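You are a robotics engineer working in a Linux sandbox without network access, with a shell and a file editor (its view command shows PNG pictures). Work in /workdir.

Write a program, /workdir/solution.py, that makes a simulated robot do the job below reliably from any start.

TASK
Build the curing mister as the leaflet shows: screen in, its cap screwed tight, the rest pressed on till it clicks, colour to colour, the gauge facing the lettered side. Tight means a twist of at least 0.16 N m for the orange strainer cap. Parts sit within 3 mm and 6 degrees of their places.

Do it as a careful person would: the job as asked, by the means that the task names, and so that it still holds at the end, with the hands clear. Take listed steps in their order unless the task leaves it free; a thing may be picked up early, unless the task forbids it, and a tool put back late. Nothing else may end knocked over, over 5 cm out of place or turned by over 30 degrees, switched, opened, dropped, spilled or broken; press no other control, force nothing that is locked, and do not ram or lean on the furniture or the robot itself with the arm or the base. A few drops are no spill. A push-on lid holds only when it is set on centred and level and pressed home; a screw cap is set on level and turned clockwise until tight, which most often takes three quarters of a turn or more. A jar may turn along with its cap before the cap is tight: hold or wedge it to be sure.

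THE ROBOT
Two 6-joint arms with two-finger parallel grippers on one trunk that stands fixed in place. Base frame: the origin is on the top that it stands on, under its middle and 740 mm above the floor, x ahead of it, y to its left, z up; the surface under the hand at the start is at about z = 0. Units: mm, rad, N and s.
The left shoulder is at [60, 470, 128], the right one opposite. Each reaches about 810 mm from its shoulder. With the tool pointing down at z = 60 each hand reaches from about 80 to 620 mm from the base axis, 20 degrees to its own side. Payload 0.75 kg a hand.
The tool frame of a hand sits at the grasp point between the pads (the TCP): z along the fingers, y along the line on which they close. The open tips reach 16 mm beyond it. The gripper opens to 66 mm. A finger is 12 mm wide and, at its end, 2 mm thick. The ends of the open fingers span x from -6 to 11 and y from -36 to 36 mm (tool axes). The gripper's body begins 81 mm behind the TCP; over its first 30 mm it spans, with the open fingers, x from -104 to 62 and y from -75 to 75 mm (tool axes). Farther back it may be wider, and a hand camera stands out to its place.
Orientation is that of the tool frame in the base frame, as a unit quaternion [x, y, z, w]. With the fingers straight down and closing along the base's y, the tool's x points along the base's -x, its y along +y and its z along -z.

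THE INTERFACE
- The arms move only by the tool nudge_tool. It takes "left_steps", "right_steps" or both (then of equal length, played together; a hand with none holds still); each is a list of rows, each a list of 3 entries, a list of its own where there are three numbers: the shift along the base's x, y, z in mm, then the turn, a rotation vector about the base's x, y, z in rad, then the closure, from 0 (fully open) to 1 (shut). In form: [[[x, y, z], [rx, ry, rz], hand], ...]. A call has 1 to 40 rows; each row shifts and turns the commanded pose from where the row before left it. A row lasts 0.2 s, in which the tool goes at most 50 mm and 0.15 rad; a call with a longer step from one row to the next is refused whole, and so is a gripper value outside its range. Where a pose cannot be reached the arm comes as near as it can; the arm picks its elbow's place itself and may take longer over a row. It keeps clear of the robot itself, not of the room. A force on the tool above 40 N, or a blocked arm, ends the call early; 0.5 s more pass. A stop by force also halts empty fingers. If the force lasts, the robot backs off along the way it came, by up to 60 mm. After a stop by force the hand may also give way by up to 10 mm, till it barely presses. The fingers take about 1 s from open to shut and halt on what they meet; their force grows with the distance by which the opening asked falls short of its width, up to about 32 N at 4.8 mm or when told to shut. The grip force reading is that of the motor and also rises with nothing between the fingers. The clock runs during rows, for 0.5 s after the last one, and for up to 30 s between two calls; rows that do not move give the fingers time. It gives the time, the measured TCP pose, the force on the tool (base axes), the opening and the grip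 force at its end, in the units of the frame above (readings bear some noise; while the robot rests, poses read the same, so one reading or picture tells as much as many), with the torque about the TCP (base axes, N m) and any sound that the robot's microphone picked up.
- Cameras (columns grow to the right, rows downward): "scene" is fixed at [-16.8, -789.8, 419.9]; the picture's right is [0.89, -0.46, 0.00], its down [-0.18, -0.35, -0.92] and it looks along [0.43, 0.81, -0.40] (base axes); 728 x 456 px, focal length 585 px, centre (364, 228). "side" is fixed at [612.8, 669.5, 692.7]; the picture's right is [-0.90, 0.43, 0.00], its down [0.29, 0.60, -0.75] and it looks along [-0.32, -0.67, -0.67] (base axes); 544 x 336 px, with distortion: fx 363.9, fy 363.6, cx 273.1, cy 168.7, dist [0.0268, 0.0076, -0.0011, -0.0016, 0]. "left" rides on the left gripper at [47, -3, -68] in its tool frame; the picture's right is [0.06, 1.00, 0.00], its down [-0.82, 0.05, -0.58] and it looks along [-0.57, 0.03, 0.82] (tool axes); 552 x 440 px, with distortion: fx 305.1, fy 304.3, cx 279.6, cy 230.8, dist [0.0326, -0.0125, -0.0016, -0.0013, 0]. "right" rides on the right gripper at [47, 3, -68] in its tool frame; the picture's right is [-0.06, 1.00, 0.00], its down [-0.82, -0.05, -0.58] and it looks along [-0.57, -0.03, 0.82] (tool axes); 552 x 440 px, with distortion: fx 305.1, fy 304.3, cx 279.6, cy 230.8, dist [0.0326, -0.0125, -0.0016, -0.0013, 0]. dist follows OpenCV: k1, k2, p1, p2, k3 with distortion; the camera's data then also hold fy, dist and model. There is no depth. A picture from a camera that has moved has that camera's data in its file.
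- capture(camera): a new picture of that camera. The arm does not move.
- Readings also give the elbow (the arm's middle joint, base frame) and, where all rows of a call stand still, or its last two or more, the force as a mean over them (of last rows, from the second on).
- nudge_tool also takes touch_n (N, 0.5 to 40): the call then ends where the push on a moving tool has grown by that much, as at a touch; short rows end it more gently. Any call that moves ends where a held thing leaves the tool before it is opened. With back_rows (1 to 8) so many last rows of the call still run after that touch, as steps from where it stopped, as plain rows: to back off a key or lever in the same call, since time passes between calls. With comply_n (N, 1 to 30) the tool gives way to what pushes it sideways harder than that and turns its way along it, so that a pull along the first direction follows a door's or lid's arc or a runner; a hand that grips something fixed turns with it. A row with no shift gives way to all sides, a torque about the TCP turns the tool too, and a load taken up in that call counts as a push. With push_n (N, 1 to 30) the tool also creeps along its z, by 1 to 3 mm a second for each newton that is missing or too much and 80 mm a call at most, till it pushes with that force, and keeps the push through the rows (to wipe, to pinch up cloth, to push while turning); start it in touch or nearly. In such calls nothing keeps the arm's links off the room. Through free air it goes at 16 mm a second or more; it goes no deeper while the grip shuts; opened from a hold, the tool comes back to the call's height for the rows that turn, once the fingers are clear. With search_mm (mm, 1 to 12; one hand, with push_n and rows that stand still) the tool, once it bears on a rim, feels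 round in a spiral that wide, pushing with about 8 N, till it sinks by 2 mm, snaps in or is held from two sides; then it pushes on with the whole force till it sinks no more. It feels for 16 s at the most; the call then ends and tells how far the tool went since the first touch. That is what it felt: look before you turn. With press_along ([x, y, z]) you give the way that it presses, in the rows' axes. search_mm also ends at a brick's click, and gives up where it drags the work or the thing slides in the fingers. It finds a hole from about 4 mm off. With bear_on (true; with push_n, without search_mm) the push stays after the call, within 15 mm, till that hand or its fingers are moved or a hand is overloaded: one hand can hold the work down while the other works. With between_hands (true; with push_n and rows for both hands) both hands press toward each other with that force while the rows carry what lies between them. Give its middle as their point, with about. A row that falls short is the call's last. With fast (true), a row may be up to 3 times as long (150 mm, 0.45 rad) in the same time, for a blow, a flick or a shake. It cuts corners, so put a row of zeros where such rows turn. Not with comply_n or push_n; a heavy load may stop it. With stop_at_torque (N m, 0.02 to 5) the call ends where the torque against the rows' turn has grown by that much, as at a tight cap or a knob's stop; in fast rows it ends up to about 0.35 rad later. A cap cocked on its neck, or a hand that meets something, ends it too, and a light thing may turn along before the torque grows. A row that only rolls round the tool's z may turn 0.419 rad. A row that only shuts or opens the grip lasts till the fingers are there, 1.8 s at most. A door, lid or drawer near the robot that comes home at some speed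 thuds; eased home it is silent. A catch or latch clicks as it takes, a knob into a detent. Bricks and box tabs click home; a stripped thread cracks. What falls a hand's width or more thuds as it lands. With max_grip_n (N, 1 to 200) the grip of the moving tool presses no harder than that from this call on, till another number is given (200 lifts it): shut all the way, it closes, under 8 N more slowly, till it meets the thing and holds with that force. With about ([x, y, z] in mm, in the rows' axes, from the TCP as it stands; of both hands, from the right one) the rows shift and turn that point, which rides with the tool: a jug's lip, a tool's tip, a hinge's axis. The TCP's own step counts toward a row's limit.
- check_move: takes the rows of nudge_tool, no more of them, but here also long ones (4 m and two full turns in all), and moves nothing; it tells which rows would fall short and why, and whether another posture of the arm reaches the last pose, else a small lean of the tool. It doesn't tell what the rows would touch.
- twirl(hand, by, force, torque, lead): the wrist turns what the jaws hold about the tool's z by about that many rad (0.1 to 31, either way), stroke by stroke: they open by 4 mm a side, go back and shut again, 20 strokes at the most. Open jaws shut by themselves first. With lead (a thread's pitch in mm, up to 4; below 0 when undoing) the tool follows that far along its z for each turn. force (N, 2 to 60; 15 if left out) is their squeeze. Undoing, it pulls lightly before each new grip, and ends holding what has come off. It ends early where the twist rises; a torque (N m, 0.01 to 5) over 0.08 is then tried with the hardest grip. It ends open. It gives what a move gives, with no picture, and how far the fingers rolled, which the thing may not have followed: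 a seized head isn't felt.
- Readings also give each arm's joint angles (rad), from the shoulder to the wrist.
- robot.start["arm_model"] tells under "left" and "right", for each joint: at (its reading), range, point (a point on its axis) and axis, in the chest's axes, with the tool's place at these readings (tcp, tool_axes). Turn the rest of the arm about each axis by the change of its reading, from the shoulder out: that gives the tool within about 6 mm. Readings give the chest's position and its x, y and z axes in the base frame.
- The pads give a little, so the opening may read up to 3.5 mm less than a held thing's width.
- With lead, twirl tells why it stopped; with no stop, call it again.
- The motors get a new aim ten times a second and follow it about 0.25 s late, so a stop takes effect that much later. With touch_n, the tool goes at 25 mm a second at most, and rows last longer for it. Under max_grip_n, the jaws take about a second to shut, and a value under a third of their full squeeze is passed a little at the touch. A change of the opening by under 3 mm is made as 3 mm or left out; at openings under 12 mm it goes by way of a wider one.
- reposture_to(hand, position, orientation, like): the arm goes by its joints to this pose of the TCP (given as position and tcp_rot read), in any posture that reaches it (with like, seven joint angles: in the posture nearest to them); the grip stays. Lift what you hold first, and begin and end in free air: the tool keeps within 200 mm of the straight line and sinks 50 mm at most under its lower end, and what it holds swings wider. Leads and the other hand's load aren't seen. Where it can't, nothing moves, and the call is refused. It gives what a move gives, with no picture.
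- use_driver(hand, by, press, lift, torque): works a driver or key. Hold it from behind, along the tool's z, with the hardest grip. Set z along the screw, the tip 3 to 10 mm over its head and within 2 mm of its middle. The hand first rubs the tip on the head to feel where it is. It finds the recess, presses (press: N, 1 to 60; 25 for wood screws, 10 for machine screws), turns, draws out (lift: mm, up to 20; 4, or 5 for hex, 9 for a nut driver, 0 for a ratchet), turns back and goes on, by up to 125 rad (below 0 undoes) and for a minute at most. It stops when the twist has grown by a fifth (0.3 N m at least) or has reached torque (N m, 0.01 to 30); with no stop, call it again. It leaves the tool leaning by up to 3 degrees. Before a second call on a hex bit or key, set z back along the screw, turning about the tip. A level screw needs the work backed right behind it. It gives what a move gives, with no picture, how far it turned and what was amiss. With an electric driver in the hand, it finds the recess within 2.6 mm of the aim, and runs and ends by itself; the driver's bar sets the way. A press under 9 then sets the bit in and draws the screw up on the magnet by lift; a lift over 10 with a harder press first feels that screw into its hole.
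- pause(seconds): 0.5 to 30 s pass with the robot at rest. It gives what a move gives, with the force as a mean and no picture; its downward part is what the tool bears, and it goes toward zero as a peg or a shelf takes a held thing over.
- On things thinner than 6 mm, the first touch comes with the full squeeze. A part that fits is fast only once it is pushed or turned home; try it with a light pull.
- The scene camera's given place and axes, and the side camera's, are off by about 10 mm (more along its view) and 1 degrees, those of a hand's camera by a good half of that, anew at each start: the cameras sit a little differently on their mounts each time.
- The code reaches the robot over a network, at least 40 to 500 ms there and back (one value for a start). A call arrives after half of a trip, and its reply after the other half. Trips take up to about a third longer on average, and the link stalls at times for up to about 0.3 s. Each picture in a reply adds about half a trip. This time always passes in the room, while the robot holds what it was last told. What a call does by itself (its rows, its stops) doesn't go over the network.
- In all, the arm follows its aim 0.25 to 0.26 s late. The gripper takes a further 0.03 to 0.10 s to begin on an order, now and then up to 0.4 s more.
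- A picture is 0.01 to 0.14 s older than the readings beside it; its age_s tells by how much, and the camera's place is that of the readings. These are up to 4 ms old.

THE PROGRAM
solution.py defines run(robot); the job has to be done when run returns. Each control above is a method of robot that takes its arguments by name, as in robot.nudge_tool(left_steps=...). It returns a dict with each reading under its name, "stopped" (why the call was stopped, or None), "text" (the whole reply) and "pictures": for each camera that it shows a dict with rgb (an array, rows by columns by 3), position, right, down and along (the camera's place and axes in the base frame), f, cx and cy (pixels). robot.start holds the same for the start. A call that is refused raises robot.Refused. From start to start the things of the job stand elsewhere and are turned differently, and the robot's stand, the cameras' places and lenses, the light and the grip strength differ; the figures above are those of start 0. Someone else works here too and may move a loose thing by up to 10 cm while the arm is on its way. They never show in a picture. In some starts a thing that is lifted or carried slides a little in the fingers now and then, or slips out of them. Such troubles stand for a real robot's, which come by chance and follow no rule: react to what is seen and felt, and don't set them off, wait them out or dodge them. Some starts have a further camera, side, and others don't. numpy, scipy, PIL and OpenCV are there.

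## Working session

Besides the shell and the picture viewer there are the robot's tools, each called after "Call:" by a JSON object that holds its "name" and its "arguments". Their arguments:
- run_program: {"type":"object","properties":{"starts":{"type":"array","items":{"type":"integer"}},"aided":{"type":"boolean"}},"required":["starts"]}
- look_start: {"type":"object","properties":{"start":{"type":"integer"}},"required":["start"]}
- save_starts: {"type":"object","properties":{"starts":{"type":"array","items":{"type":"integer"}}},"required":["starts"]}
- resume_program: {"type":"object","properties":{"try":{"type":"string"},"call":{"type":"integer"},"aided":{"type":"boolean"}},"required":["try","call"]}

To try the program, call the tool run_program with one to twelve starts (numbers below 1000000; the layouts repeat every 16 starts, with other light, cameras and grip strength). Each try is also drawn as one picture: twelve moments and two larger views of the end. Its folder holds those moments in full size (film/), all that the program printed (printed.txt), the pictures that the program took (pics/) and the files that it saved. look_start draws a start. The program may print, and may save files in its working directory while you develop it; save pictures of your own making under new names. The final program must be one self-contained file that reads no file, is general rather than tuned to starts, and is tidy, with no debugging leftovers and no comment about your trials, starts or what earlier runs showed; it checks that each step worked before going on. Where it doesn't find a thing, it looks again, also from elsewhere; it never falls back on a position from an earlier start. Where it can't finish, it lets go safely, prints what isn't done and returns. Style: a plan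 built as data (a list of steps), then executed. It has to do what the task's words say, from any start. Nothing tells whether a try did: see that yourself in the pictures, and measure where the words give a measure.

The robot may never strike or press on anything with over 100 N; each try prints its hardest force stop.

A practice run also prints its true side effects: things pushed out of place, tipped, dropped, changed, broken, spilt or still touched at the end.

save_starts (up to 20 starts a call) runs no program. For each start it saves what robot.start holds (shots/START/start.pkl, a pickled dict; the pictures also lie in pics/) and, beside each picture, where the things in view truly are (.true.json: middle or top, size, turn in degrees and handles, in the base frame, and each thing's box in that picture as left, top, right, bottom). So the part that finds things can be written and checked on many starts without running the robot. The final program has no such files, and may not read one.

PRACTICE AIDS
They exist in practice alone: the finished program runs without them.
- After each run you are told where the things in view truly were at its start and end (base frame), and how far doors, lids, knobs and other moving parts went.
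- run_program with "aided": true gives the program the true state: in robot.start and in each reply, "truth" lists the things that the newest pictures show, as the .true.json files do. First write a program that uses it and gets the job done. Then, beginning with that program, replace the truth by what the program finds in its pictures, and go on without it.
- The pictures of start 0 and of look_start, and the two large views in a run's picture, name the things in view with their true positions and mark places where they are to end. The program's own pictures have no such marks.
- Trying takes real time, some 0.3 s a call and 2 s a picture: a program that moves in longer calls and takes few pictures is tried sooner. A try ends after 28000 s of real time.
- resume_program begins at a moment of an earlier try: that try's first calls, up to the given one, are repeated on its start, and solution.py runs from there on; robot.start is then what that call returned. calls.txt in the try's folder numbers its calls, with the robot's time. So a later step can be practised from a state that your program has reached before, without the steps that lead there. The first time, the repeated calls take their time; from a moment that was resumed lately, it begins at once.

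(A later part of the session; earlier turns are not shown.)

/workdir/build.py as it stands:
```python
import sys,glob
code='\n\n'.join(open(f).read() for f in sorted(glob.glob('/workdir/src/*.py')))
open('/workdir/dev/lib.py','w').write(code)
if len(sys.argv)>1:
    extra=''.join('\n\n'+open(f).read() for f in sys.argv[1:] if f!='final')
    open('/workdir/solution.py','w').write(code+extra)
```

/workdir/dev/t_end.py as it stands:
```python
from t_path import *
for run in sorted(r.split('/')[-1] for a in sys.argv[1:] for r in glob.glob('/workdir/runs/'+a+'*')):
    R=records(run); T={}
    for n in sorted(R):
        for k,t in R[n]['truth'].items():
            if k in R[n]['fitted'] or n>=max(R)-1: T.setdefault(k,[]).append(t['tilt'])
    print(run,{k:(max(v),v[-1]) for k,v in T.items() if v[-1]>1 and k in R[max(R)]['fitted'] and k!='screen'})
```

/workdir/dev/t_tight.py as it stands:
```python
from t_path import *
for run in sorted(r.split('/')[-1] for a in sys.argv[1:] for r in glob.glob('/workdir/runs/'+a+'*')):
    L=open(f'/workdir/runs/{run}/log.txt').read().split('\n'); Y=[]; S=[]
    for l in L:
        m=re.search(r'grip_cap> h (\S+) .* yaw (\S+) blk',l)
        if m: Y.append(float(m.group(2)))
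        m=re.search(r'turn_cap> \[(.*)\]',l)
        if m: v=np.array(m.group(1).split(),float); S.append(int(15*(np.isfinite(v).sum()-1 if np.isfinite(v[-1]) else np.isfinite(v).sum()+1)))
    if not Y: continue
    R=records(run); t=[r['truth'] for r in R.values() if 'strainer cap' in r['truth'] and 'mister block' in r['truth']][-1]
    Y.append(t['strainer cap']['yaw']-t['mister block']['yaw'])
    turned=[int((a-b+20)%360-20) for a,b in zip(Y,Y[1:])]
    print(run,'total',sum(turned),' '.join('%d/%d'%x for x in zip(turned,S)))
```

Call:
{"name": "run_program", "arguments": {"starts": [102,103,104,105,106,107,108,109,110,111,112,113], "aided": true}}

```text
start 102: the program ran to its end; ended at 1686 s after 940 calls; force stops 0; side effects: none; picture: runs/032_start102/film.png
truly, at the start (base frame, mm): mister block middle [323.0, 22.0, 36.0], turned -163.0 degrees; strainer screen middle [200.0, 199.0, 33.0], turned -23.0 degrees; red riser middle [531.0, -179.0, 16.0], turned 120.0 degrees; red nozzle middle [375.0, -215.0, 21.0], turned 156.0 degrees; red tap knob middle [169.0, -265.0, 14.0], turned 86.0 degrees; yellow riser middle [413.0, -315.0, 64.0], turned -90.0 degrees; yellow nozzle middle [427.0, -354.0, 21.0], turned -169.0 degrees; yellow tap knob middle [206.0, -150.0, 26.0], turned -4.0 degrees; green riser middle [413.0, -245.0, 76.0], turned -90.0 degrees; green nozzle middle [313.0, -118.0, 21.0], turned 155.0 degrees; green tap knob middle [302.0, -252.0, 26.0], turned -26.0 degrees; pressure gauge middle [447.0, 274.0, 22.0], turned -176.0 degrees; blue hose tail middle [436.0, 347.0, 22.0], turned 31.0 degrees; black drain cap middle [162.0, 284.0, 10.0], turned 119.0 degrees; orange strainer cap middle [309.0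, 427.0, 33.0], turned -111.0 degrees; mister ware board middle [353.0, 50.0, 12.0], turned -90.0 degrees
truly, at the end (base frame, mm): mister block middle [310.0, 37.0, 36.0], turned -157.0 degrees; strainer screen middle [426.0, 59.0, 58.0], turned -156.0 degrees; red riser middle [308.0, 3.0, 79.0], turned 159.0 degrees; red nozzle middle [308.0, 3.0, 122.0], turned -48.0 degrees; red tap knob middle [284.0, 60.0, 54.0], turned -144.0 degrees; yellow riser middle [259.0, -17.0, 92.0], turned -47.0 degrees; yellow nozzle middle [259.0, -17.0, 147.0], turned -13.0 degrees; yellow tap knob middle [235.0, 39.0, 54.0], turned -44.0 degrees; green riser middle [210.0, -38.0, 104.0], turned 151.0 degrees; green nozzle middle [210.0, -38.0, 173.0], turned -136.0 degrees; green tap knob middle [187.0, 18.0, 54.0], turned -83.0 degrees; pressure gauge middle [363.0, 27.0, 70.0], turned -156.0 degrees; blue hose tail middle [344.0, 85.0, 63.0], turned 71.0 degrees; black drain cap middle [405.0, 116.0, 50.0], turned -97.0 degrees; orange strainer cap middle [425.0, 60.0, 66.0], turned 57.0 degrees; yellow cloth middle [119.0, 672.0, 21.0], its own corners [[70.0, 698.0, 1.0], [133.0, 585.0, 3.0], [111.0, 724.0, 53.0], [172.0, 772.0, 1.0]], 18% lying open

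start 103: the program ran to its end; ended at 1717 s after 947 calls; force stops 0; side effects: none; picture: runs/032_start103/film.png
truly, at the start (base frame, mm): mister block middle [341.0, 100.0, 36.0], turned -16.0 degrees; strainer screen middle [245.0, 225.0, 33.0], turned 36.0 degrees; red riser middle [346.0, -317.0, 22.0], turned 149.0 degrees; red nozzle middle [333.0, -229.0, 22.0], turned 146.0 degrees; red tap knob middle [216.0, -244.0, 26.0], turned 158.0 degrees; yellow riser middle [416.0, -313.0, 64.0], turned -90.0 degrees; yellow nozzle middle [495.0, -191.0, 22.0], turned 169.0 degrees; yellow tap knob middle [252.0, -80.0, 26.0], turned 10.0 degrees; green riser middle [415.0, -243.0, 76.0], turned -90.0 degrees; green nozzle middle [489.0, -313.0, 22.0], turned -138.0 degrees; green tap knob middle [292.0, -365.0, 26.0], turned -107.0 degrees; pressure gauge middle [500.0, 297.0, 22.0], turned -109.0 degrees; blue hose tail middle [514.0, 376.0, 22.0], turned -105.0 degrees; black drain cap middle [282.0, 308.0, 22.0], turned -40.0 degrees; orange strainer cap middle [289.0, 418.0, 33.0], turned 76.0 degrees; mister ware board middle [355.0, 52.0, 12.0], turned -90.0 degrees
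truly, at the end (base frame, mm): mister block middle [337.0, 90.0, 36.0], turned -19.0 degrees; strainer screen middle [236.0, 151.0, 58.0], turned -86.0 degrees; red riser middle [361.0, 114.0, 79.0], turned -146.0 degrees; red nozzle middle [361.0, 114.0, 122.0], turned -151.0 degrees; red tap knob middle [341.0, 56.0, 54.0], turned -81.0 degrees; yellow riser middle [411.0, 96.0, 92.0], turned 178.0 degrees; yellow nozzle middle [411.0, 96.0, 147.0], turned 64.0 degrees; yellow tap knob middle [391.0, 38.0, 54.0], turned 98.0 degrees; green riser middle [461.0, 79.0, 104.0], turned -28.0 degrees; green nozzle middle [461.0, 79.0, 172.0], turned -154.0 degrees; green tap knob middle [441.0, 21.0, 54.0], turned 50.0 degrees; pressure gauge middle [304.0, 133.0, 70.0], turned -20.0 degrees; blue hose tail middle [279.0, 77.0, 63.0], turned -120.0 degrees; black drain cap middle [213.0, 95.0, 50.0], turned -139.0 degrees; orange strainer cap middle [236.0, 151.0, 66.0], turned -112.0 degrees; yellow cloth middle [119.0, 672.0, 21.0], its own corners [[70.0, 698.0, 1.0], [133.0, 585.0, 3.0], [111.0, 724.0, 53.0], [172.0, 772.0, 1.0]], 18% lying open

start 104: the program ran to its end; ended at 1615 s after 826 calls; force stops 0; side effects: none; picture: runs/032_start104/film.png
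truly, at the start (base frame, mm): mister block middle [335.0, 80.0, 36.0], turned -58.0 degrees; strainer screen middle [356.0, 438.0, 33.0], turned -2.0 degrees; red riser middle [480.0, -202.0, 22.0], turned -101.0 degrees; red nozzle middle [515.0, -187.0, 21.0], turned -171.0 degrees; red tap knob middle [269.0, -361.0, 26.0], turned 120.0 degrees; yellow riser middle [413.0, -315.0, 64.0], turned -90.0 degrees; yellow nozzle middle [370.0, -282.0, 22.0], turned 162.0 degrees; yellow tap knob middle [166.0, -111.0, 14.0], turned -166.0 degrees; green riser middle [413.0, -245.0, 76.0], turned -90.0 degrees; green nozzle middle [405.0, -198.0, 21.0], turned -150.0 degrees; green tap knob middle [248.0, -294.0, 26.0], turned 127.0 degrees; pressure gauge middle [397.0, 311.0, 22.0], turned -97.0 degrees; blue hose tail middle [524.0, 301.0, 18.0], turned -32.0 degrees; black drain cap middle [237.0, 316.0, 22.0], turned -6.0 degrees; orange strainer cap middle [216.0, 372.0, 33.0], turned -148.0 degrees; mister ware board middle [353.0, 50.0, 12.0], turned -90.0 degrees
truly, at the end (base frame, mm): mister block middle [332.0, 75.0, 36.0], turned -61.0 degrees; strainer screen middle [297.0, 188.0, 58.0], turned 124.0 degrees; red riser middle [366.0, 76.0, 79.0], turned -149.0 degrees; red nozzle middle [365.0, 76.0, 122.0], turned 107.0 degrees; red tap knob middle [312.0, 47.0, 54.0], turned -134.0 degrees; yellow riser middle [391.0, 30.0, 92.0], turned 141.0 degrees; yellow nozzle middle [391.0, 30.0, 148.0], turned -159.0 degrees; yellow tap knob middle [338.0, 0.0, 54.0], turned -11.0 degrees; green riser middle [417.0, -16.0, 104.0], turned 136.0 degrees; green nozzle middle [417.0, -16.0, 172.0], turned -118.0 degrees; green tap knob middle [364.0, -46.0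, 54.0], turned -55.0 degrees; pressure gauge middle [336.0, 129.0, 70.0], turned -61.0 degrees; blue hose tail middle [281.0, 104.0, 63.0], turned -110.0 degrees; black drain cap middle [243.0, 161.0, 50.0], turned -113.0 degrees; orange strainer cap middle [297.0, 187.0, 66.0], turned 51.0 degrees; yellow cloth middle [119.0, 672.0, 21.0], its own corners [[70.0, 698.0, 1.0], [133.0, 585.0, 3.0], [111.0, 724.0, 53.0], [172.0, 772.0, 1.0]], 18% lying open

start 105: the program ran to its end; ended at 1576 s after 892 calls; force stops 0; side effects: none; picture: runs/032_start105/film.png
truly, at the start (base frame, mm): mister block middle [401.0, 55.0, 36.0], turned 79.0 degrees; strainer screen middle [268.0, 204.0, 33.0], turned -103.0 degrees; red riser middle [397.0, -355.0, 20.0], turned -36.0 degrees; red nozzle middle [472.0, -360.0, 22.0], turned 18.0 degrees; red tap knob middle [163.0, -250.0, 14.0], turned -101.0 degrees; yellow riser middle [413.0, -315.0, 64.0], turned -90.0 degrees; yellow nozzle middle [428.0, -413.0, 9.0], turned 41.0 degrees; yellow tap knob middle [166.0, -178.0, 14.0], turned 103.0 degrees; green riser middle [413.0, -245.0, 76.0], turned -90.0 degrees; green nozzle middle [338.0, -197.0, 22.0], turned 147.0 degrees; green tap knob middle [291.0, -250.0, 26.0], turned -36.0 degrees; pressure gauge middle [483.0, 292.0, 22.0], turned 161.0 degrees; blue hose tail middle [414.0, 397.0, 22.0], turned 3.0 degrees; black drain cap middle [289.0, 312.0, 22.0], turned 8.0 degrees; orange strainer cap middle [142.0, 283.0, 21.0], turned -96.0 degrees; mister ware board middle [353.0, 50.0, 12.0], turned -90.0 degrees
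truly, at the end (base frame, mm): mister block middle [392.0, 47.0, 36.0], turned 79.0 degrees; strainer screen middle [347.0, -62.0, 58.0], turned 21.0 degrees; red riser middle [365.0, 67.0, 79.0], turned -140.0 degrees; red nozzle middle [365.0, 67.0, 123.0], turned -109.0 degrees; red tap knob middle [425.0, 56.0, 54.0], turned 164.0 degrees; yellow riser middle [375.0, 119.0, 92.0], turned 100.0 degrees; yellow nozzle middle [375.0, 119.0, 147.0], turned 22.0 degrees; yellow tap knob middle [435.0, 108.0, 54.0], turned 75.0 degrees; green riser middle [385.0, 171.0, 104.0], turned 176.0 degrees; green nozzle middle [385.0, 171.0, 172.0], turned -119.0 degrees; green tap knob middle [445.0, 160.0, 54.0], turned -53.0 degrees; pressure gauge middle [354.0, 8.0, 70.0], turned 80.0 degrees; blue hose tail middle [413.0, -8.0, 63.0], turned -51.0 degrees; black drain cap middle [405.0, -76.0, 50.0], turned 66.0 degrees; orange strainer cap middle [347.0, -62.0, 66.0], turned 48.0 degrees; yellow cloth middle [119.0, 672.0, 21.0], its own corners [[70.0, 698.0, 1.0], [133.0, 585.0, 3.0], [111.0, 724.0, 53.0], [172.0, 772.0, 1.0]], 18% lying open

start 106: the program ran to its end; ended at 1843 s after 855 calls; force stops 0; side effects: none; picture: runs/032_start106/film.png
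truly, at the start (base frame, mm): mister block middle [432.0, 14.0, 36.0], turned -83.0 degrees; strainer screen middle [252.0, 222.0, 33.0], turned 162.0 degrees; red riser middle [397.0, -380.0, 17.0], turned -153.0 degrees; red nozzle middle [480.0, -261.0, 21.0], turned -88.0 degrees; red tap knob middle [240.0, -265.0, 26.0], turned -35.0 degrees; yellow riser middle [413.0, -315.0, 64.0], turned -90.0 degrees; yellow nozzle middle [354.0, -363.0, 21.0], turned -55.0 degrees; yellow tap knob middle [165.0, -120.0, 14.0], turned 87.0 degrees; green riser middle [413.0, -245.0, 76.0], turned -90.0 degrees; green nozzle middle [477.0, -319.0, 21.0], turned -155.0 degrees; green tap knob middle [159.0, -230.0, 14.0], turned -117.0 degrees; pressure gauge middle [374.0, 345.0, 22.0], turned -5.0 degrees; blue hose tail middle [497.0, 296.0, 22.0], turned -37.0 degrees; black drain cap middle [190.0, 300.0, 22.0], turned 65.0 degrees; orange strainer cap middle [269.0, 291.0, 33.0], turned 30.0 degrees; mister ware board middle [353.0, 50.0, 12.0], turned -90.0 degrees
truly, at the end (base frame, mm): mister block middle [421.0, 10.0, 36.0], turned -85.0 degrees; strainer screen middle [436.0, 127.0, 58.0], turned -158.0 degrees; red riser middle [452.0, -3.0, 79.0], turned 176.0 degrees; red nozzle middle [452.0, -3.0, 122.0], turned 179.0 degrees; red tap knob middle [391.0, -7.0, 54.0], turned 170.0 degrees; yellow riser middle [456.0, -55.0, 92.0], turned 112.0 degrees; yellow nozzle middle [456.0, -55.0, 147.0], turned -38.0 degrees; yellow tap knob middle [396.0, -60.0, 54.0], turned -145.0 degrees; green riser middle [461.0, -108.0, 104.0], turned 145.0 degrees; green nozzle middle [461.0, -108.0, 172.0], turned -128.0 degrees; green tap knob middle [400.0,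 -113.0, 54.0], turned 89.0 degrees; pressure gauge middle [448.0, 57.0, 70.0], turned -86.0 degrees; blue hose tail middle [386.0, 57.0, 63.0], turned 84.0 degrees; black drain cap middle [376.0, 125.0, 50.0], turned -78.0 degrees; orange strainer cap middle [436.0, 127.0, 66.0], turned 155.0 degrees; yellow cloth middle [119.0, 672.0, 21.0], its own corners [[70.0, 698.0, 1.0], [133.0, 585.0, 3.0], [111.0, 724.0, 53.0], [172.0, 772.0, 1.0]], 18% lying open

start 107: the program ran to its end; ended at 1890 s after 911 calls; force stops 0; side effects: none; picture: runs/032_start107/film.png
truly, at the start (base frame, mm): mister block middle [324.0, 3.0, 36.0], turned 178.0 degrees; strainer screen middle [158.0, 197.0, 11.0], turned 90.0 degrees; red riser middle [499.0, -365.0, 20.0], turned -59.0 degrees; red nozzle middle [396.0, -402.0, 9.0], turned -120.0 degrees; red tap knob middle [323.0, -455.0, 14.0], turned -156.0 degrees; yellow riser middle [413.0, -315.0, 64.0], turned -90.0 degrees; yellow nozzle middle [476.0, -319.0, 21.0], turned -109.0 degrees; yellow tap knob middle [219.0, -192.0, 26.0], turned 176.0 degrees; green riser middle [413.0, -245.0, 76.0], turned -90.0 degrees; green nozzle middle [432.0, -181.0, 22.0], turned 173.0 degrees; green tap knob middle [163.0, -264.0, 14.0], turned -152.0 degrees; pressure gauge middle [509.0, 381.0, 22.0], turned -121.0 degrees; blue hose tail middle [465.0, 317.0, 22.0], turned 175.0 degrees; black drain cap middle [169.0, 345.0, 9.0], turned 78.0 degrees; orange strainer cap middle [285.0, 328.0, 33.0], turned -64.0 degrees; mister ware board middle [353.0, 50.0, 12.0], turned -90.0 degrees
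truly, at the end (base frame, mm): mister block middle [318.0, -6.0, 36.0], turned -179.0 degrees; strainer screen middle [433.0, -29.0, 58.0], turned -124.0 degrees; red riser middle [303.0, -36.0, 79.0], turned -87.0 degrees; red nozzle middle [303.0, -36.0, 122.0], turned 160.0 degrees; red tap knob middle [302.0, 25.0, 54.0], turned 148.0 degrees; yellow riser middle [250.0, -37.0, 92.0], turned -178.0 degrees; yellow nozzle middle [250.0, -37.0, 147.0], turned -110.0 degrees; yellow tap knob middle [249.0, 24.0, 54.0], turned 78.0 degrees; green riser middle [197.0, -38.0, 104.0], turned 173.0 degrees; green nozzle middle [197.0, -38.0, 172.0], turned -102.0 degrees; green tap knob middle [196.0, 23.0, 54.0], turned -28.0 degrees; pressure gauge middle [363.0, -35.0, 70.0], turned -179.0 degrees; blue hose tail middle [367.0, 26.0, 63.0], turned 47.0 degrees; black drain cap middle [435.0, 31.0, 50.0], turned 123.0 degrees; orange strainer cap middle [433.0, -29.0, 66.0], turned 142.0 degrees; yellow cloth middle [119.0, 672.0, 21.0], its own corners [[70.0, 698.0, 1.0], [133.0, 585.0, 3.0], [111.0, 724.0, 53.0], [172.0, 772.0, 1.0]], 18% lying open

start 108: the program ran to its end; ended at 1623 s after 938 calls; force stops 0; side effects: none; picture: runs/032_start108/film.png
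truly, at the start (base frame, mm): mister block middle [437.0, 69.0, 36.0], turned -97.0 degrees; strainer screen middle [344.0, 308.0, 33.0], turned 99.0 degrees; red riser middle [499.0, -251.0, 21.0], turned -88.0 degrees; red nozzle middle [363.0, -200.0, 21.0], turned 43.0 degrees; red tap knob middle [322.0, -251.0, 26.0], turned -86.0 degrees; yellow riser middle [413.0, -315.0, 64.0], turned -90.0 degrees; yellow nozzle middle [466.0, -368.0, 22.0], turned 134.0 degrees; yellow tap knob middle [162.0, -220.0, 14.0], turned 15.0 degrees; green riser middle [413.0, -245.0, 76.0], turned -90.0 degrees; green nozzle middle [481.0, -288.0, 21.0], turned 112.0 degrees; green tap knob middle [134.0, -326.0, 14.0], turned -5.0 degrees; pressure gauge middle [503.0, 282.0, 22.0], turned -65.0 degrees; blue hose tail middle [483.0, 385.0, 22.0], turned 119.0 degrees; black drain cap middle [297.0, 281.0, 22.0], turned 0.0 degrees; orange strainer cap middle [223.0, 274.0, 33.0], turned -89.0 degrees; mister ware board middle [353.0, 50.0, 12.0], turned -90.0 degrees
truly, at the end (base frame, mm): mister block middle [418.0, 52.0, 36.0], turned -99.0 degrees; strainer screen middle [459.0, 163.0, 58.0], turned -96.0 degrees; red riser middle [445.0, 33.0, 79.0], turned -163.0 degrees; red nozzle middle [445.0, 33.0, 122.0], turned 177.0 degrees; red tap knob middle [385.0, 42.0, 54.0], turned 52.0 degrees; yellow riser middle [438.0, -19.0, 92.0], turned 65.0 degrees; yellow nozzle middle [438.0, -19.0, 147.0], turned 128.0 degrees; yellow tap knob middle [377.0, -10.0, 54.0], turned -149.0 degrees; green riser middle [430.0, -72.0, 104.0], turned 150.0 degrees; green nozzle middle [430.0, -72.0, 172.0], turned -50.0 degrees; green tap knob middle [369.0, -63.0, 54.0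], turned -121.0 degrees; pressure gauge middle [454.0, 93.0, 70.0], turned -99.0 degrees; blue hose tail middle [395.0, 107.0, 63.0], turned -168.0 degrees; black drain cap middle [400.0, 175.0, 50.0], turned -15.0 degrees; orange strainer cap middle [459.0, 163.0, 66.0], turned 129.0 degrees; yellow cloth middle [119.0, 672.0, 21.0], its own corners [[70.0, 698.0, 1.0], [133.0, 585.0, 3.0], [111.0, 724.0, 53.0], [172.0, 772.0, 1.0]], 18% lying open

start 109: the program ran to its end; ended at 1491 s after 839 calls; force stops 0; side effects: none; picture: runs/032_start109/film.png
truly, at the start (base frame, mm): mister block middle [360.0, 7.0, 36.0], turned -22.0 degrees; strainer screen middle [356.0, 431.0, 33.0], turned 161.0 degrees; red riser middle [531.0, -247.0, 16.0], turned 83.0 degrees; red nozzle middle [326.0, -336.0, 21.0], turned -48.0 degrees; red tap knob middle [164.0, -260.0, 14.0], turned 25.0 degrees; yellow riser middle [413.0, -315.0, 64.0], turned -90.0 degrees; yellow nozzle middle [497.0, -355.0, 21.0], turned -103.0 degrees; yellow tap knob middle [229.0, -167.0, 26.0], turned 44.0 degrees; green riser middle [413.0, -245.0, 76.0], turned -90.0 degrees; green nozzle middle [335.0, -297.0, 21.0], turned -121.0 degrees; green tap knob middle [257.0, -318.0, 26.0], turned 69.0 degrees; pressure gauge middle [434.0, 342.0, 22.0], turned -179.0 degrees; blue hose tail middle [496.0, 339.0, 22.0], turned -133.0 degrees; black drain cap middle [284.0, 359.0, 22.0], turned 127.0 degrees; orange strainer cap middle [208.0, 315.0, 33.0], turned -119.0 degrees; mister ware board middle [353.0, 50.0, 12.0], turned -90.0 degrees
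truly, at the end (base frame, mm): mister block middle [353.0, -3.0, 36.0], turned -26.0 degrees; strainer screen middle [260.0, 69.0, 58.0], turned -45.0 degrees; red riser middle [380.0, 17.0, 79.0], turned 43.0 degrees; red nozzle middle [379.0, 17.0, 123.0], turned -130.0 degrees; red tap knob middle [353.0, -38.0, 54.0], turned -157.0 degrees; yellow riser middle [427.0, -6.0, 92.0], turned 150.0 degrees; yellow nozzle middle [427.0, -6.0, 147.0], turned -175.0 degrees; yellow tap knob middle [401.0, -61.0, 54.0], turned 165.0 degrees; green riser middle [475.0, -29.0, 104.0], turned -37.0 degrees; green nozzle middle [475.0, -29.0, 172.0], turned -125.0 degrees; green tap knob middle [449.0, -84.0, 54.0], turned -163.0 degrees; pressure gauge middle [325.0, 43.0, 70.0], turned -26.0 degrees; blue hose tail middle [294.0, -9.0, 63.0], turned 90.0 degrees; black drain cap middle [231.0, 16.0, 50.0], turned -75.0 degrees; orange strainer cap middle [260.0, 68.0, 66.0], turned 88.0 degrees; yellow cloth middle [119.0, 672.0, 21.0], its own corners [[70.0, 698.0, 1.0], [133.0, 585.0, 3.0], [111.0, 724.0, 53.0], [172.0, 772.0, 1.0]], 18% lying open

start 110: the program ran to its end; ended at 1620 s after 919 calls; force stops 3, the hardest at 40 N; side effects: none; picture: runs/032_start110/film.png
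truly, at the start (base frame, mm): mister block middle [350.0, 85.0, 36.0], turned 98.0 degrees; strainer screen middle [194.0, 252.0, 33.0], turned -115.0 degrees; red riser middle [368.0, -330.0, 22.0], turned -87.0 degrees; red nozzle middle [428.0, -352.0, 22.0], turned 173.0 degrees; red tap knob middle [311.0, -260.0, 26.0], turned 37.0 degrees; yellow riser middle [413.0, -315.0, 64.0], turned -90.0 degrees; yellow nozzle middle [487.0, -320.0, 22.0], turned -174.0 degrees; yellow tap knob middle [226.0, -142.0, 26.0], turned -112.0 degrees; green riser middle [413.0, -245.0, 76.0], turned -90.0 degrees; green nozzle middle [480.0, -201.0, 22.0], turned 173.0 degrees; green tap knob middle [273.0, -333.0, 26.0], turned 126.0 degrees; pressure gauge middle [452.0, 371.0, 22.0], turned -135.0 degrees; blue hose tail middle [385.0, 360.0, 22.0], turned -86.0 degrees; black drain cap middle [224.0, 378.0, 22.0], turned 172.0 degrees; orange strainer cap middle [263.0, 328.0, 33.0], turned -15.0 degrees; mister ware board middle [353.0, 50.0, 12.0], turned -90.0 degrees
truly, at the end (base frame, mm): mister block middle [342.0, 77.0, 36.0], turned 99.0 degrees; strainer screen middle [336.0, -41.0, 58.0], turned 34.0 degrees; red riser middle [310.0, 87.0, 79.0], turned -106.0 degrees; red nozzle middle [310.0, 87.0, 123.0], turned -106.0 degrees; red tap knob middle [370.0, 97.0, 54.0], turned -41.0 degrees; yellow riser middle [302.0, 139.0, 92.0], turned -140.0 degrees; yellow nozzle middle [301.0, 139.0, 147.0], turned -91.0 degrees; yellow tap knob middle [362.0, 149.0, 54.0], turned 115.0 degrees; green riser middle [293.0, 192.0, 104.0], turned 173.0 degrees; green nozzle middle [293.0, 192.0, 172.0], turned 147.0 degrees; green tap knob middle [353.0, 201.0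, 54.0], turned 118.0 degrees; pressure gauge middle [320.0, 28.0, 70.0], turned 100.0 degrees; blue hose tail middle [381.0, 33.0, 63.0], turned -171.0 degrees; black drain cap middle [396.0, -34.0, 50.0], turned -6.0 degrees; orange strainer cap middle [337.0, -40.0, 66.0], turned 103.0 degrees; yellow cloth middle [119.0, 672.0, 21.0], its own corners [[70.0, 698.0, 1.0], [133.0, 585.0, 3.0], [111.0, 724.0, 53.0], [172.0, 772.0, 1.0]], 18% lying open

start 111: the program ran to its end; ended at 1693 s after 947 calls; force stops 0; side effects: none; picture: runs/032_start111/film.png
truly, at the start (base frame, mm): mister block middle [324.0, -35.0, 36.0], turned 178.0 degrees; strainer screen middle [196.0, 203.0, 33.0], turned -164.0 degrees; red riser middle [465.0, -345.0, 20.0], turned -164.0 degrees; red nozzle middle [488.0, -270.0, 21.0], turned 144.0 degrees; red tap knob middle [223.0, -307.0, 26.0], turned -99.0 degrees; yellow riser middle [410.0, -304.0, 64.0], turned -90.0 degrees; yellow nozzle middle [349.0, -282.0, 21.0], turned -135.0 degrees; yellow tap knob middle [122.0, -202.0, 14.0], turned -168.0 degrees; green riser middle [410.0, -234.0, 76.0], turned -90.0 degrees; green nozzle middle [347.0, -341.0, 21.0], turned -160.0 degrees; green tap knob middle [271.0, -417.0, 14.0], turned -134.0 degrees; pressure gauge middle [514.0, 402.0, 22.0], turned -59.0 degrees; blue hose tail middle [419.0, 318.0, 22.0], turned -112.0 degrees; black drain cap middle [212.0, 332.0, 22.0], turned 148.0 degrees; orange strainer cap middle [262.0, 451.0, 33.0], turned 146.0 degrees; mister ware board middle [352.0, 61.0, 12.0], turned -90.0 degrees
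truly, at the end (base frame, mm): mister block middle [312.0, -48.0, 36.0], turned 173.0 degrees; strainer screen middle [424.0, -85.0, 58.0], turned 82.0 degrees; red riser middle [294.0, -76.0, 79.0], turned -10.0 degrees; red nozzle middle [294.0, -76.0, 122.0], turned -38.0 degrees; red tap knob middle [301.0, -16.0, 54.0], turned 5.0 degrees; yellow riser middle [241.0, -70.0, 92.0], turned -55.0 degrees; yellow nozzle middle [241.0, -71.0, 148.0], turned -89.0 degrees; yellow tap knob middle [248.0, -10.0, 54.0], turned 13.0 degrees; green riser middle [189.0, -64.0, 104.0], turned 150.0 degrees; green nozzle middle [189.0, -64.0, 172.0], turned -104.0 degrees; green tap knob middle [196.0, -4.0, 54.0], turned 105.0 degrees; pressure gauge middle [354.0, -83.0, 70.0], turned 173.0 degrees; blue hose tail middle [366.0, -23.0, 63.0], turned 62.0 degrees; black drain cap middle [434.0, -26.0, 50.0], turned 21.0 degrees; orange strainer cap middle [424.0, -85.0, 66.0], turned -47.0 degrees; yellow cloth middle [119.0, 672.0, 21.0], its own corners [[70.0, 698.0, 1.0], [133.0, 585.0, 3.0], [111.0, 724.0, 53.0], [172.0, 772.0, 1.0]], 18% lying open

start 112: the program ran to its end; ended at 1806 s after 833 calls; force stops 0; side effects: none; picture: runs/032_start112/film.png
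truly, at the start (base frame, mm): mister block middle [371.0, 174.0, 36.0], turned -179.0 degrees; strainer screen middle [162.0, 213.0, 21.0], turned 159.0 degrees; red riser middle [355.0, -176.0, 22.0], turned -179.0 degrees; red nozzle middle [480.0, -338.0, 22.0], turned 60.0 degrees; red tap knob middle [195.0, -386.0, 14.0], turned 1.0 degrees; yellow riser middle [413.0, -315.0, 64.0], turned -90.0 degrees; yellow nozzle middle [325.0, -397.0, 10.0], turned -112.0 degrees; yellow tap knob middle [292.0, -187.0, 26.0], turned 20.0 degrees; green riser middle [413.0, -245.0, 76.0], turned -90.0 degrees; green nozzle middle [454.0, -282.0, 22.0], turned -172.0 degrees; green tap knob middle [269.0, -347.0, 26.0], turned -13.0 degrees; pressure gauge middle [387.0, 284.0, 22.0], turned -53.0 degrees; blue hose tail middle [509.0, 308.0, 22.0], turned 107.0 degrees; black drain cap middle [161.0, 304.0, 10.0], turned 162.0 degrees; orange strainer cap middle [259.0, 392.0, 33.0], turned 71.0 degrees; mister ware board middle [353.0, 50.0, 12.0], turned -90.0 degrees
truly, at the end (base frame, mm): mister block middle [356.0, 172.0, 36.0], turned -176.0 degrees; strainer screen middle [473.0, 157.0, 58.0], turned 130.0 degrees; red riser middle [343.0, 141.0, 79.0], turned -91.0 degrees; red nozzle middle [343.0, 140.0, 122.0], turned 104.0 degrees; red tap knob middle [339.0, 201.0, 54.0], turned -51.0 degrees; yellow riser middle [290.0, 137.0, 92.0], turned -163.0 degrees; yellow nozzle middle [290.0, 137.0, 147.0], turned -18.0 degrees; yellow tap knob middle [286.0, 197.0, 54.0], turned -56.0 degrees; green riser middle [237.0, 132.0, 104.0], turned -5.0 degrees; green nozzle middle [237.0, 133.0, 172.0], turned -118.0 degrees; green tap knob middle [233.0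, 193.0, 54.0], turned 50.0 degrees; pressure gauge middle [403.0, 145.0, 70.0], turned -176.0 degrees; blue hose tail middle [403.0, 206.0, 63.0], turned 16.0 degrees; black drain cap middle [471.0, 216.0, 50.0], turned -40.0 degrees; orange strainer cap middle [472.0, 156.0, 66.0], turned -78.0 degrees; yellow cloth middle [119.0, 672.0, 21.0], its own corners [[70.0, 698.0, 1.0], [133.0, 585.0, 3.0], [111.0, 724.0, 53.0], [172.0, 772.0, 1.0]], 18% lying open

start 113: the program ran to its end; ended at 1438 s after 850 calls; force stops 0; side effects: none; picture: runs/032_start113/film.png
truly, at the start (base frame, mm): mister block middle [356.0, 97.0, 36.0], turned -70.0 degrees; strainer screen middle [337.0, 467.0, 33.0], turned 178.0 degrees; red riser middle [493.0, -343.0, 22.0], turned 110.0 degrees; red nozzle middle [455.0, -349.0, 22.0], turned -59.0 degrees; red tap knob middle [285.0, -330.0, 26.0], turned -172.0 degrees; yellow riser middle [413.0, -315.0, 64.0], turned -90.0 degrees; yellow nozzle middle [498.0, -244.0, 22.0], turned -124.0 degrees; yellow tap knob middle [159.0, -207.0, 14.0], turned -153.0 degrees; green riser middle [413.0, -245.0, 76.0], turned -90.0 degrees; green nozzle middle [451.0, -189.0, 22.0], turned -145.0 degrees; green tap knob middle [311.0, -388.0, 14.0], turned -170.0 degrees; pressure gauge middle [483.0, 291.0, 22.0], turned -30.0 degrees; blue hose tail middle [497.0, 350.0, 22.0], turned 132.0 degrees; black drain cap middle [237.0, 326.0, 22.0], turned 109.0 degrees; orange strainer cap middle [137.0, 337.0, 21.0], turned -86.0 degrees; mister ware board middle [353.0, 50.0, 12.0], turned -90.0 degrees
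truly, at the end (base frame, mm): mister block middle [350.0, 91.0, 36.0], turned -72.0 degrees; strainer screen middle [337.0, 209.0, 58.0], turned -80.0 degrees; red riser middle [383.0, 86.0, 79.0], turned 179.0 degrees; red nozzle middle [383.0, 86.0, 122.0], turned -145.0 degrees; red tap knob middle [325.0, 67.0, 54.0], turned -15.0 degrees; yellow riser middle [399.0, 36.0, 92.0], turned 127.0 degrees; yellow nozzle middle [399.0, 36.0, 147.0], turned -174.0 degrees; yellow tap knob middle [341.0, 17.0, 54.0], turned 31.0 degrees; green riser middle [415.0, -15.0, 104.0], turned -29.0 degrees; green nozzle middle [415.0, -15.0, 173.0], turned -117.0 degrees; green tap knob middle [357.0, -33.0, 54.0], turned -5.0 degrees; pressure gauge middle [364.0, 143.0, 70.0], turned -74.0 degrees; blue hose tail middle [305.0, 129.0, 63.0], turned -150.0 degrees; black drain cap middle [279.0, 192.0, 50.0], turned 94.0 degrees; orange strainer cap middle [337.0, 208.0, 66.0], turned -97.0 degrees; yellow cloth middle [119.0, 672.0, 21.0], its own corners [[70.0, 698.0, 1.0], [133.0, 585.0, 3.0], [111.0, 724.0, 53.0], [172.0, 772.0, 1.0]], 18% lying open
```

```bash
cd /workdir; python3 build.py; cat runs/032*/printed.txt | head; cd dev; python3 t_end.py 032 | cut -c1-220; python3 t_tight.py 032 | cut -c1-260; cd ..; grep -n "SETBACK\|VALUEERROR\|REFUSED\|!! stopped [^N]\|!! short\|make_room\|loosen_all\|NO ROUTE\|thud\|shove\|crack" runs/032*/log.txt | cut -c10-170; python3 tools/ledge.py 032 | sed 's/green //;s/yellow //;s/red //' | sort -s -k2,2 | cut -c1-150
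```

```text
032_start102 {'green nozzle': (5, 2)}
032_start103 {}
032_start104 {}
032_start105 {'red nozzle': (3, 2)}
032_start106 {}
032_start107 {}
032_start108 {}
032_start109 {'red nozzle': (5, 3)}
032_start110 {'red nozzle': (4, 2)}
032_start111 {}
032_start112 {}
032_start113 {'green nozzle': (5, 2)}
032_start102 total 1093 135/135 135/135 136/135 135/135 135/135 135/135 134/135 133/135 12/15 3/60 0/30
032_start103 total 1083 178/180 172/180 179/180 181/180 179/180 179/180 11/45 4/15 0/30
032_start104 total 1081 180/180 179/180 179/180 180/180 179/180 167/180 16/15 0/45 1/15
032_start105 total 1080 183/180 180/180 180/180 180/180 180/180 176/165 0/15 1/15
032_start106 total 1081 180/180 180/180 180/180 180/180 180/180 178/165 3/60 0/15
032_start107 total 1080 103/105 105/105 105/105 104/105 106/105 105/105 104/105 104/105 104/105 105/105 35/30 0/15 0/15
032_start108 total 1093 180/180 181/180 184/180 180/180 181/180 178/165 10/15 -1/15
032_start109 total 1080 174/180 179/180 180/180 179/180 181/180 178/165 7/15 2/15
032_start110 total 1085 182/180 182/180 185/180 179/180 181/180 176/165 1/15 -1/15
032_start111 total 1111 162/165 166/165 159/165 164/165 164/165 164/165 132/120 1/30 -1/15
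032_start112 total 1079 181/180 180/180 180/180 182/180 179/180 163/150 14/15 0/15
032_start113 total 1079 174/180 179/180 179/180 181/180 180/180 178/165 7/15 1/15
start103/log.txt:189: 429   757   62    SETBACK in press_home it has tilted in the fingers
start103/log.txt:216: 458   805   63    !! stopped stopped in row 7 (right hand): the held thing left the tool; the commanded pose is now the measured one heard 
start103/log.txt:218: 459   805   63    SETBACK in pick it slipped out of the fingers
start103/log.txt:260: 498   870   66    SETBACK in press_home the block is not where it was
start105/log.txt:50: 121   225   55    !! short ["left hand out of reach, approached as far as the arm can: row 18 (row 18: the arm would meet the robot's body; 
start105/log.txt:51: 122   227   55    SETBACK in pick the arm was stopped on its way
start108/log.txt:148: 370   637   62    SETBACK in press_home the block is not where it was
start108/log.txt:426: 732  1282  100    !! short ["right hand out of reach, approached as far as the arm can: row 4 (row 4: the arm would meet the robot's body; 
start108/log.txt:427: 733  1282  100     !! short ["right hand out of reach, approached as far as the arm can: row 1 (row 1: the arm would meet the robot's body;
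start108/log.txt:429: 734  1283  100    !! short ["right hand out of reach, approached as far as the arm can: row 1 (row 1: the arm would meet the robot's body; 
start108/log.txt:430: 735  1284  100     !! short ["right hand out of reach, approached as far as the arm can: row 1 (row 1: the arm would meet the robot's body;
start108/log.txt:433: 739  1289  100    SETBACK in pick the hand does not get there
start110/log.txt:149: 367   646   58      !! stopped stopped in row 3 (right hand): the force on the tool passed its limit at 40 N (the readings are from after t
start110/log.txt:153: 370   650   58     !! stopped stopped in row 3 (right hand): the force on the tool passed its limit at 40 N (the readings are from after th
start110/log.txt:156: 374   656   58    !! stopped stopped in row 4 (right hand): the force on the tool passed its limit at 40 N (the readings are from after the
start110/log.txt:518: 881  1550  123    SETBACK in pick it is not where it was
start113/log.txt:52: 145   225   49    !! short ["left hand out of reach, approached as far as the arm can: row 3 (row 3: the arm would meet the robot's body; sh
start113/log.txt:53: 146   226   49     !! short ["left hand out of reach, approached as far as the arm can: row 1 (row 1: the arm would meet the robot's body; s
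start113/log.txt:56: 150   231   49    SETBACK in pick the hand does not get there
start113/log.txt:66: 166   254   52    !! short ["left hand out of reach, approached as far as the arm can: row 3 (row 3: the arm would meet the robot's body; sh
start113/log.txt:67: 167   255   52     !! short ["left hand out of reach, approached as far as the arm can: row 1 (row 1: the arm would meet the robot's body; s
start113/log.txt:70: 171   260   52    SETBACK in pick the hand does not get there
/workdir/runs/032_start103/log.txt 153 no pushes
032_113 gauge 7.0           lean 45 tilt  5/5   dy    4.9 w 13.9 12.8 n 3 F -7.9 went [1.6, 1.5, 1.8] SNAP 
032_103 knob 5.0      lean 33 tilt  1/0   dy   -2.8 w 8.4 8.4 n 3 F -8.5 went [-4.3, -1.1, 2.0] SNAP 
032_103 nozzle 8.1   lean 45 tilt  10/12 dy   -11. w 7.1 6.9 n 2 F 16.1 went [-1.0, 0.8, -5.2] SNAP 
032_104 nozzle 7.5   lean 44 tilt  8/10  dy   -9.2 w 7.1 7.1 n 1 F 12.8 went [0.5, -0.1, -1.2] SNAP 
032_110 nozzle 6.7   lean 42 tilt  9/11  dy   -10. w 6.6 6.6 n 1 F 12.4 went [1.1, 0.7, -1.4] SNAP 
032_110 nozzle 8.4      lean 34 tilt  4/11  dy    4.2 w 6.8 6.8 n 1 F 15.9 went [0.2, 0.4, -2.3] SNAP 
032_111 nozzle 8.3   lean 43 tilt  1/2   dy   -2.2 w 5.7 5.7 n 2 F 14.6 went [0.9, 0.1, -4.7] SNAP 
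032_104 riser 5.0     lean 32 tilt  1/1   dy    -2. w 12.4 12.4 n 2 F 15.1 went [0.5, -0.1, -0.2] SNAP 
032_105 riser 5.0     lean 52 tilt  1/0   dy    2.5 w 12.6 12.6 n 2 F 11.6 went [1.7, -1.6, -2.8] SNAP 
032_107 riser 7.1    lean 32 tilt  9/8   dy   -9.9 w 12.6 12.6 n 2 F 25.5 went [-1.1, 1.1, 0.3] SNAP 
032_108 riser 10.0   lean 33 tilt  13/13 dy  -13.9 w 12.4 12.4 n 1 F 18.5 went [0.9, 1.2, 0.2] SNAP 
032_109 riser 6.5    lean 33 tilt  8/8   dy   -8.8 w 12.8 12.8 n 2 F 18.8 went [-0.5, 0.8, -0.7] SNAP 
032_110 riser 5.0     lean 41 tilt  1/1   dy   -1.8 w 12.3 12.3 n 2 F -0.2 went [0.7, -0.2, -1.1] SNAP STOP
032_110 riser 6.9       lean 42 tilt  8/9   dy   -9.6 w 12.5 12.5 n 2 F 13.5 went [1.6, -0.6, -1.9] SNAP 
```

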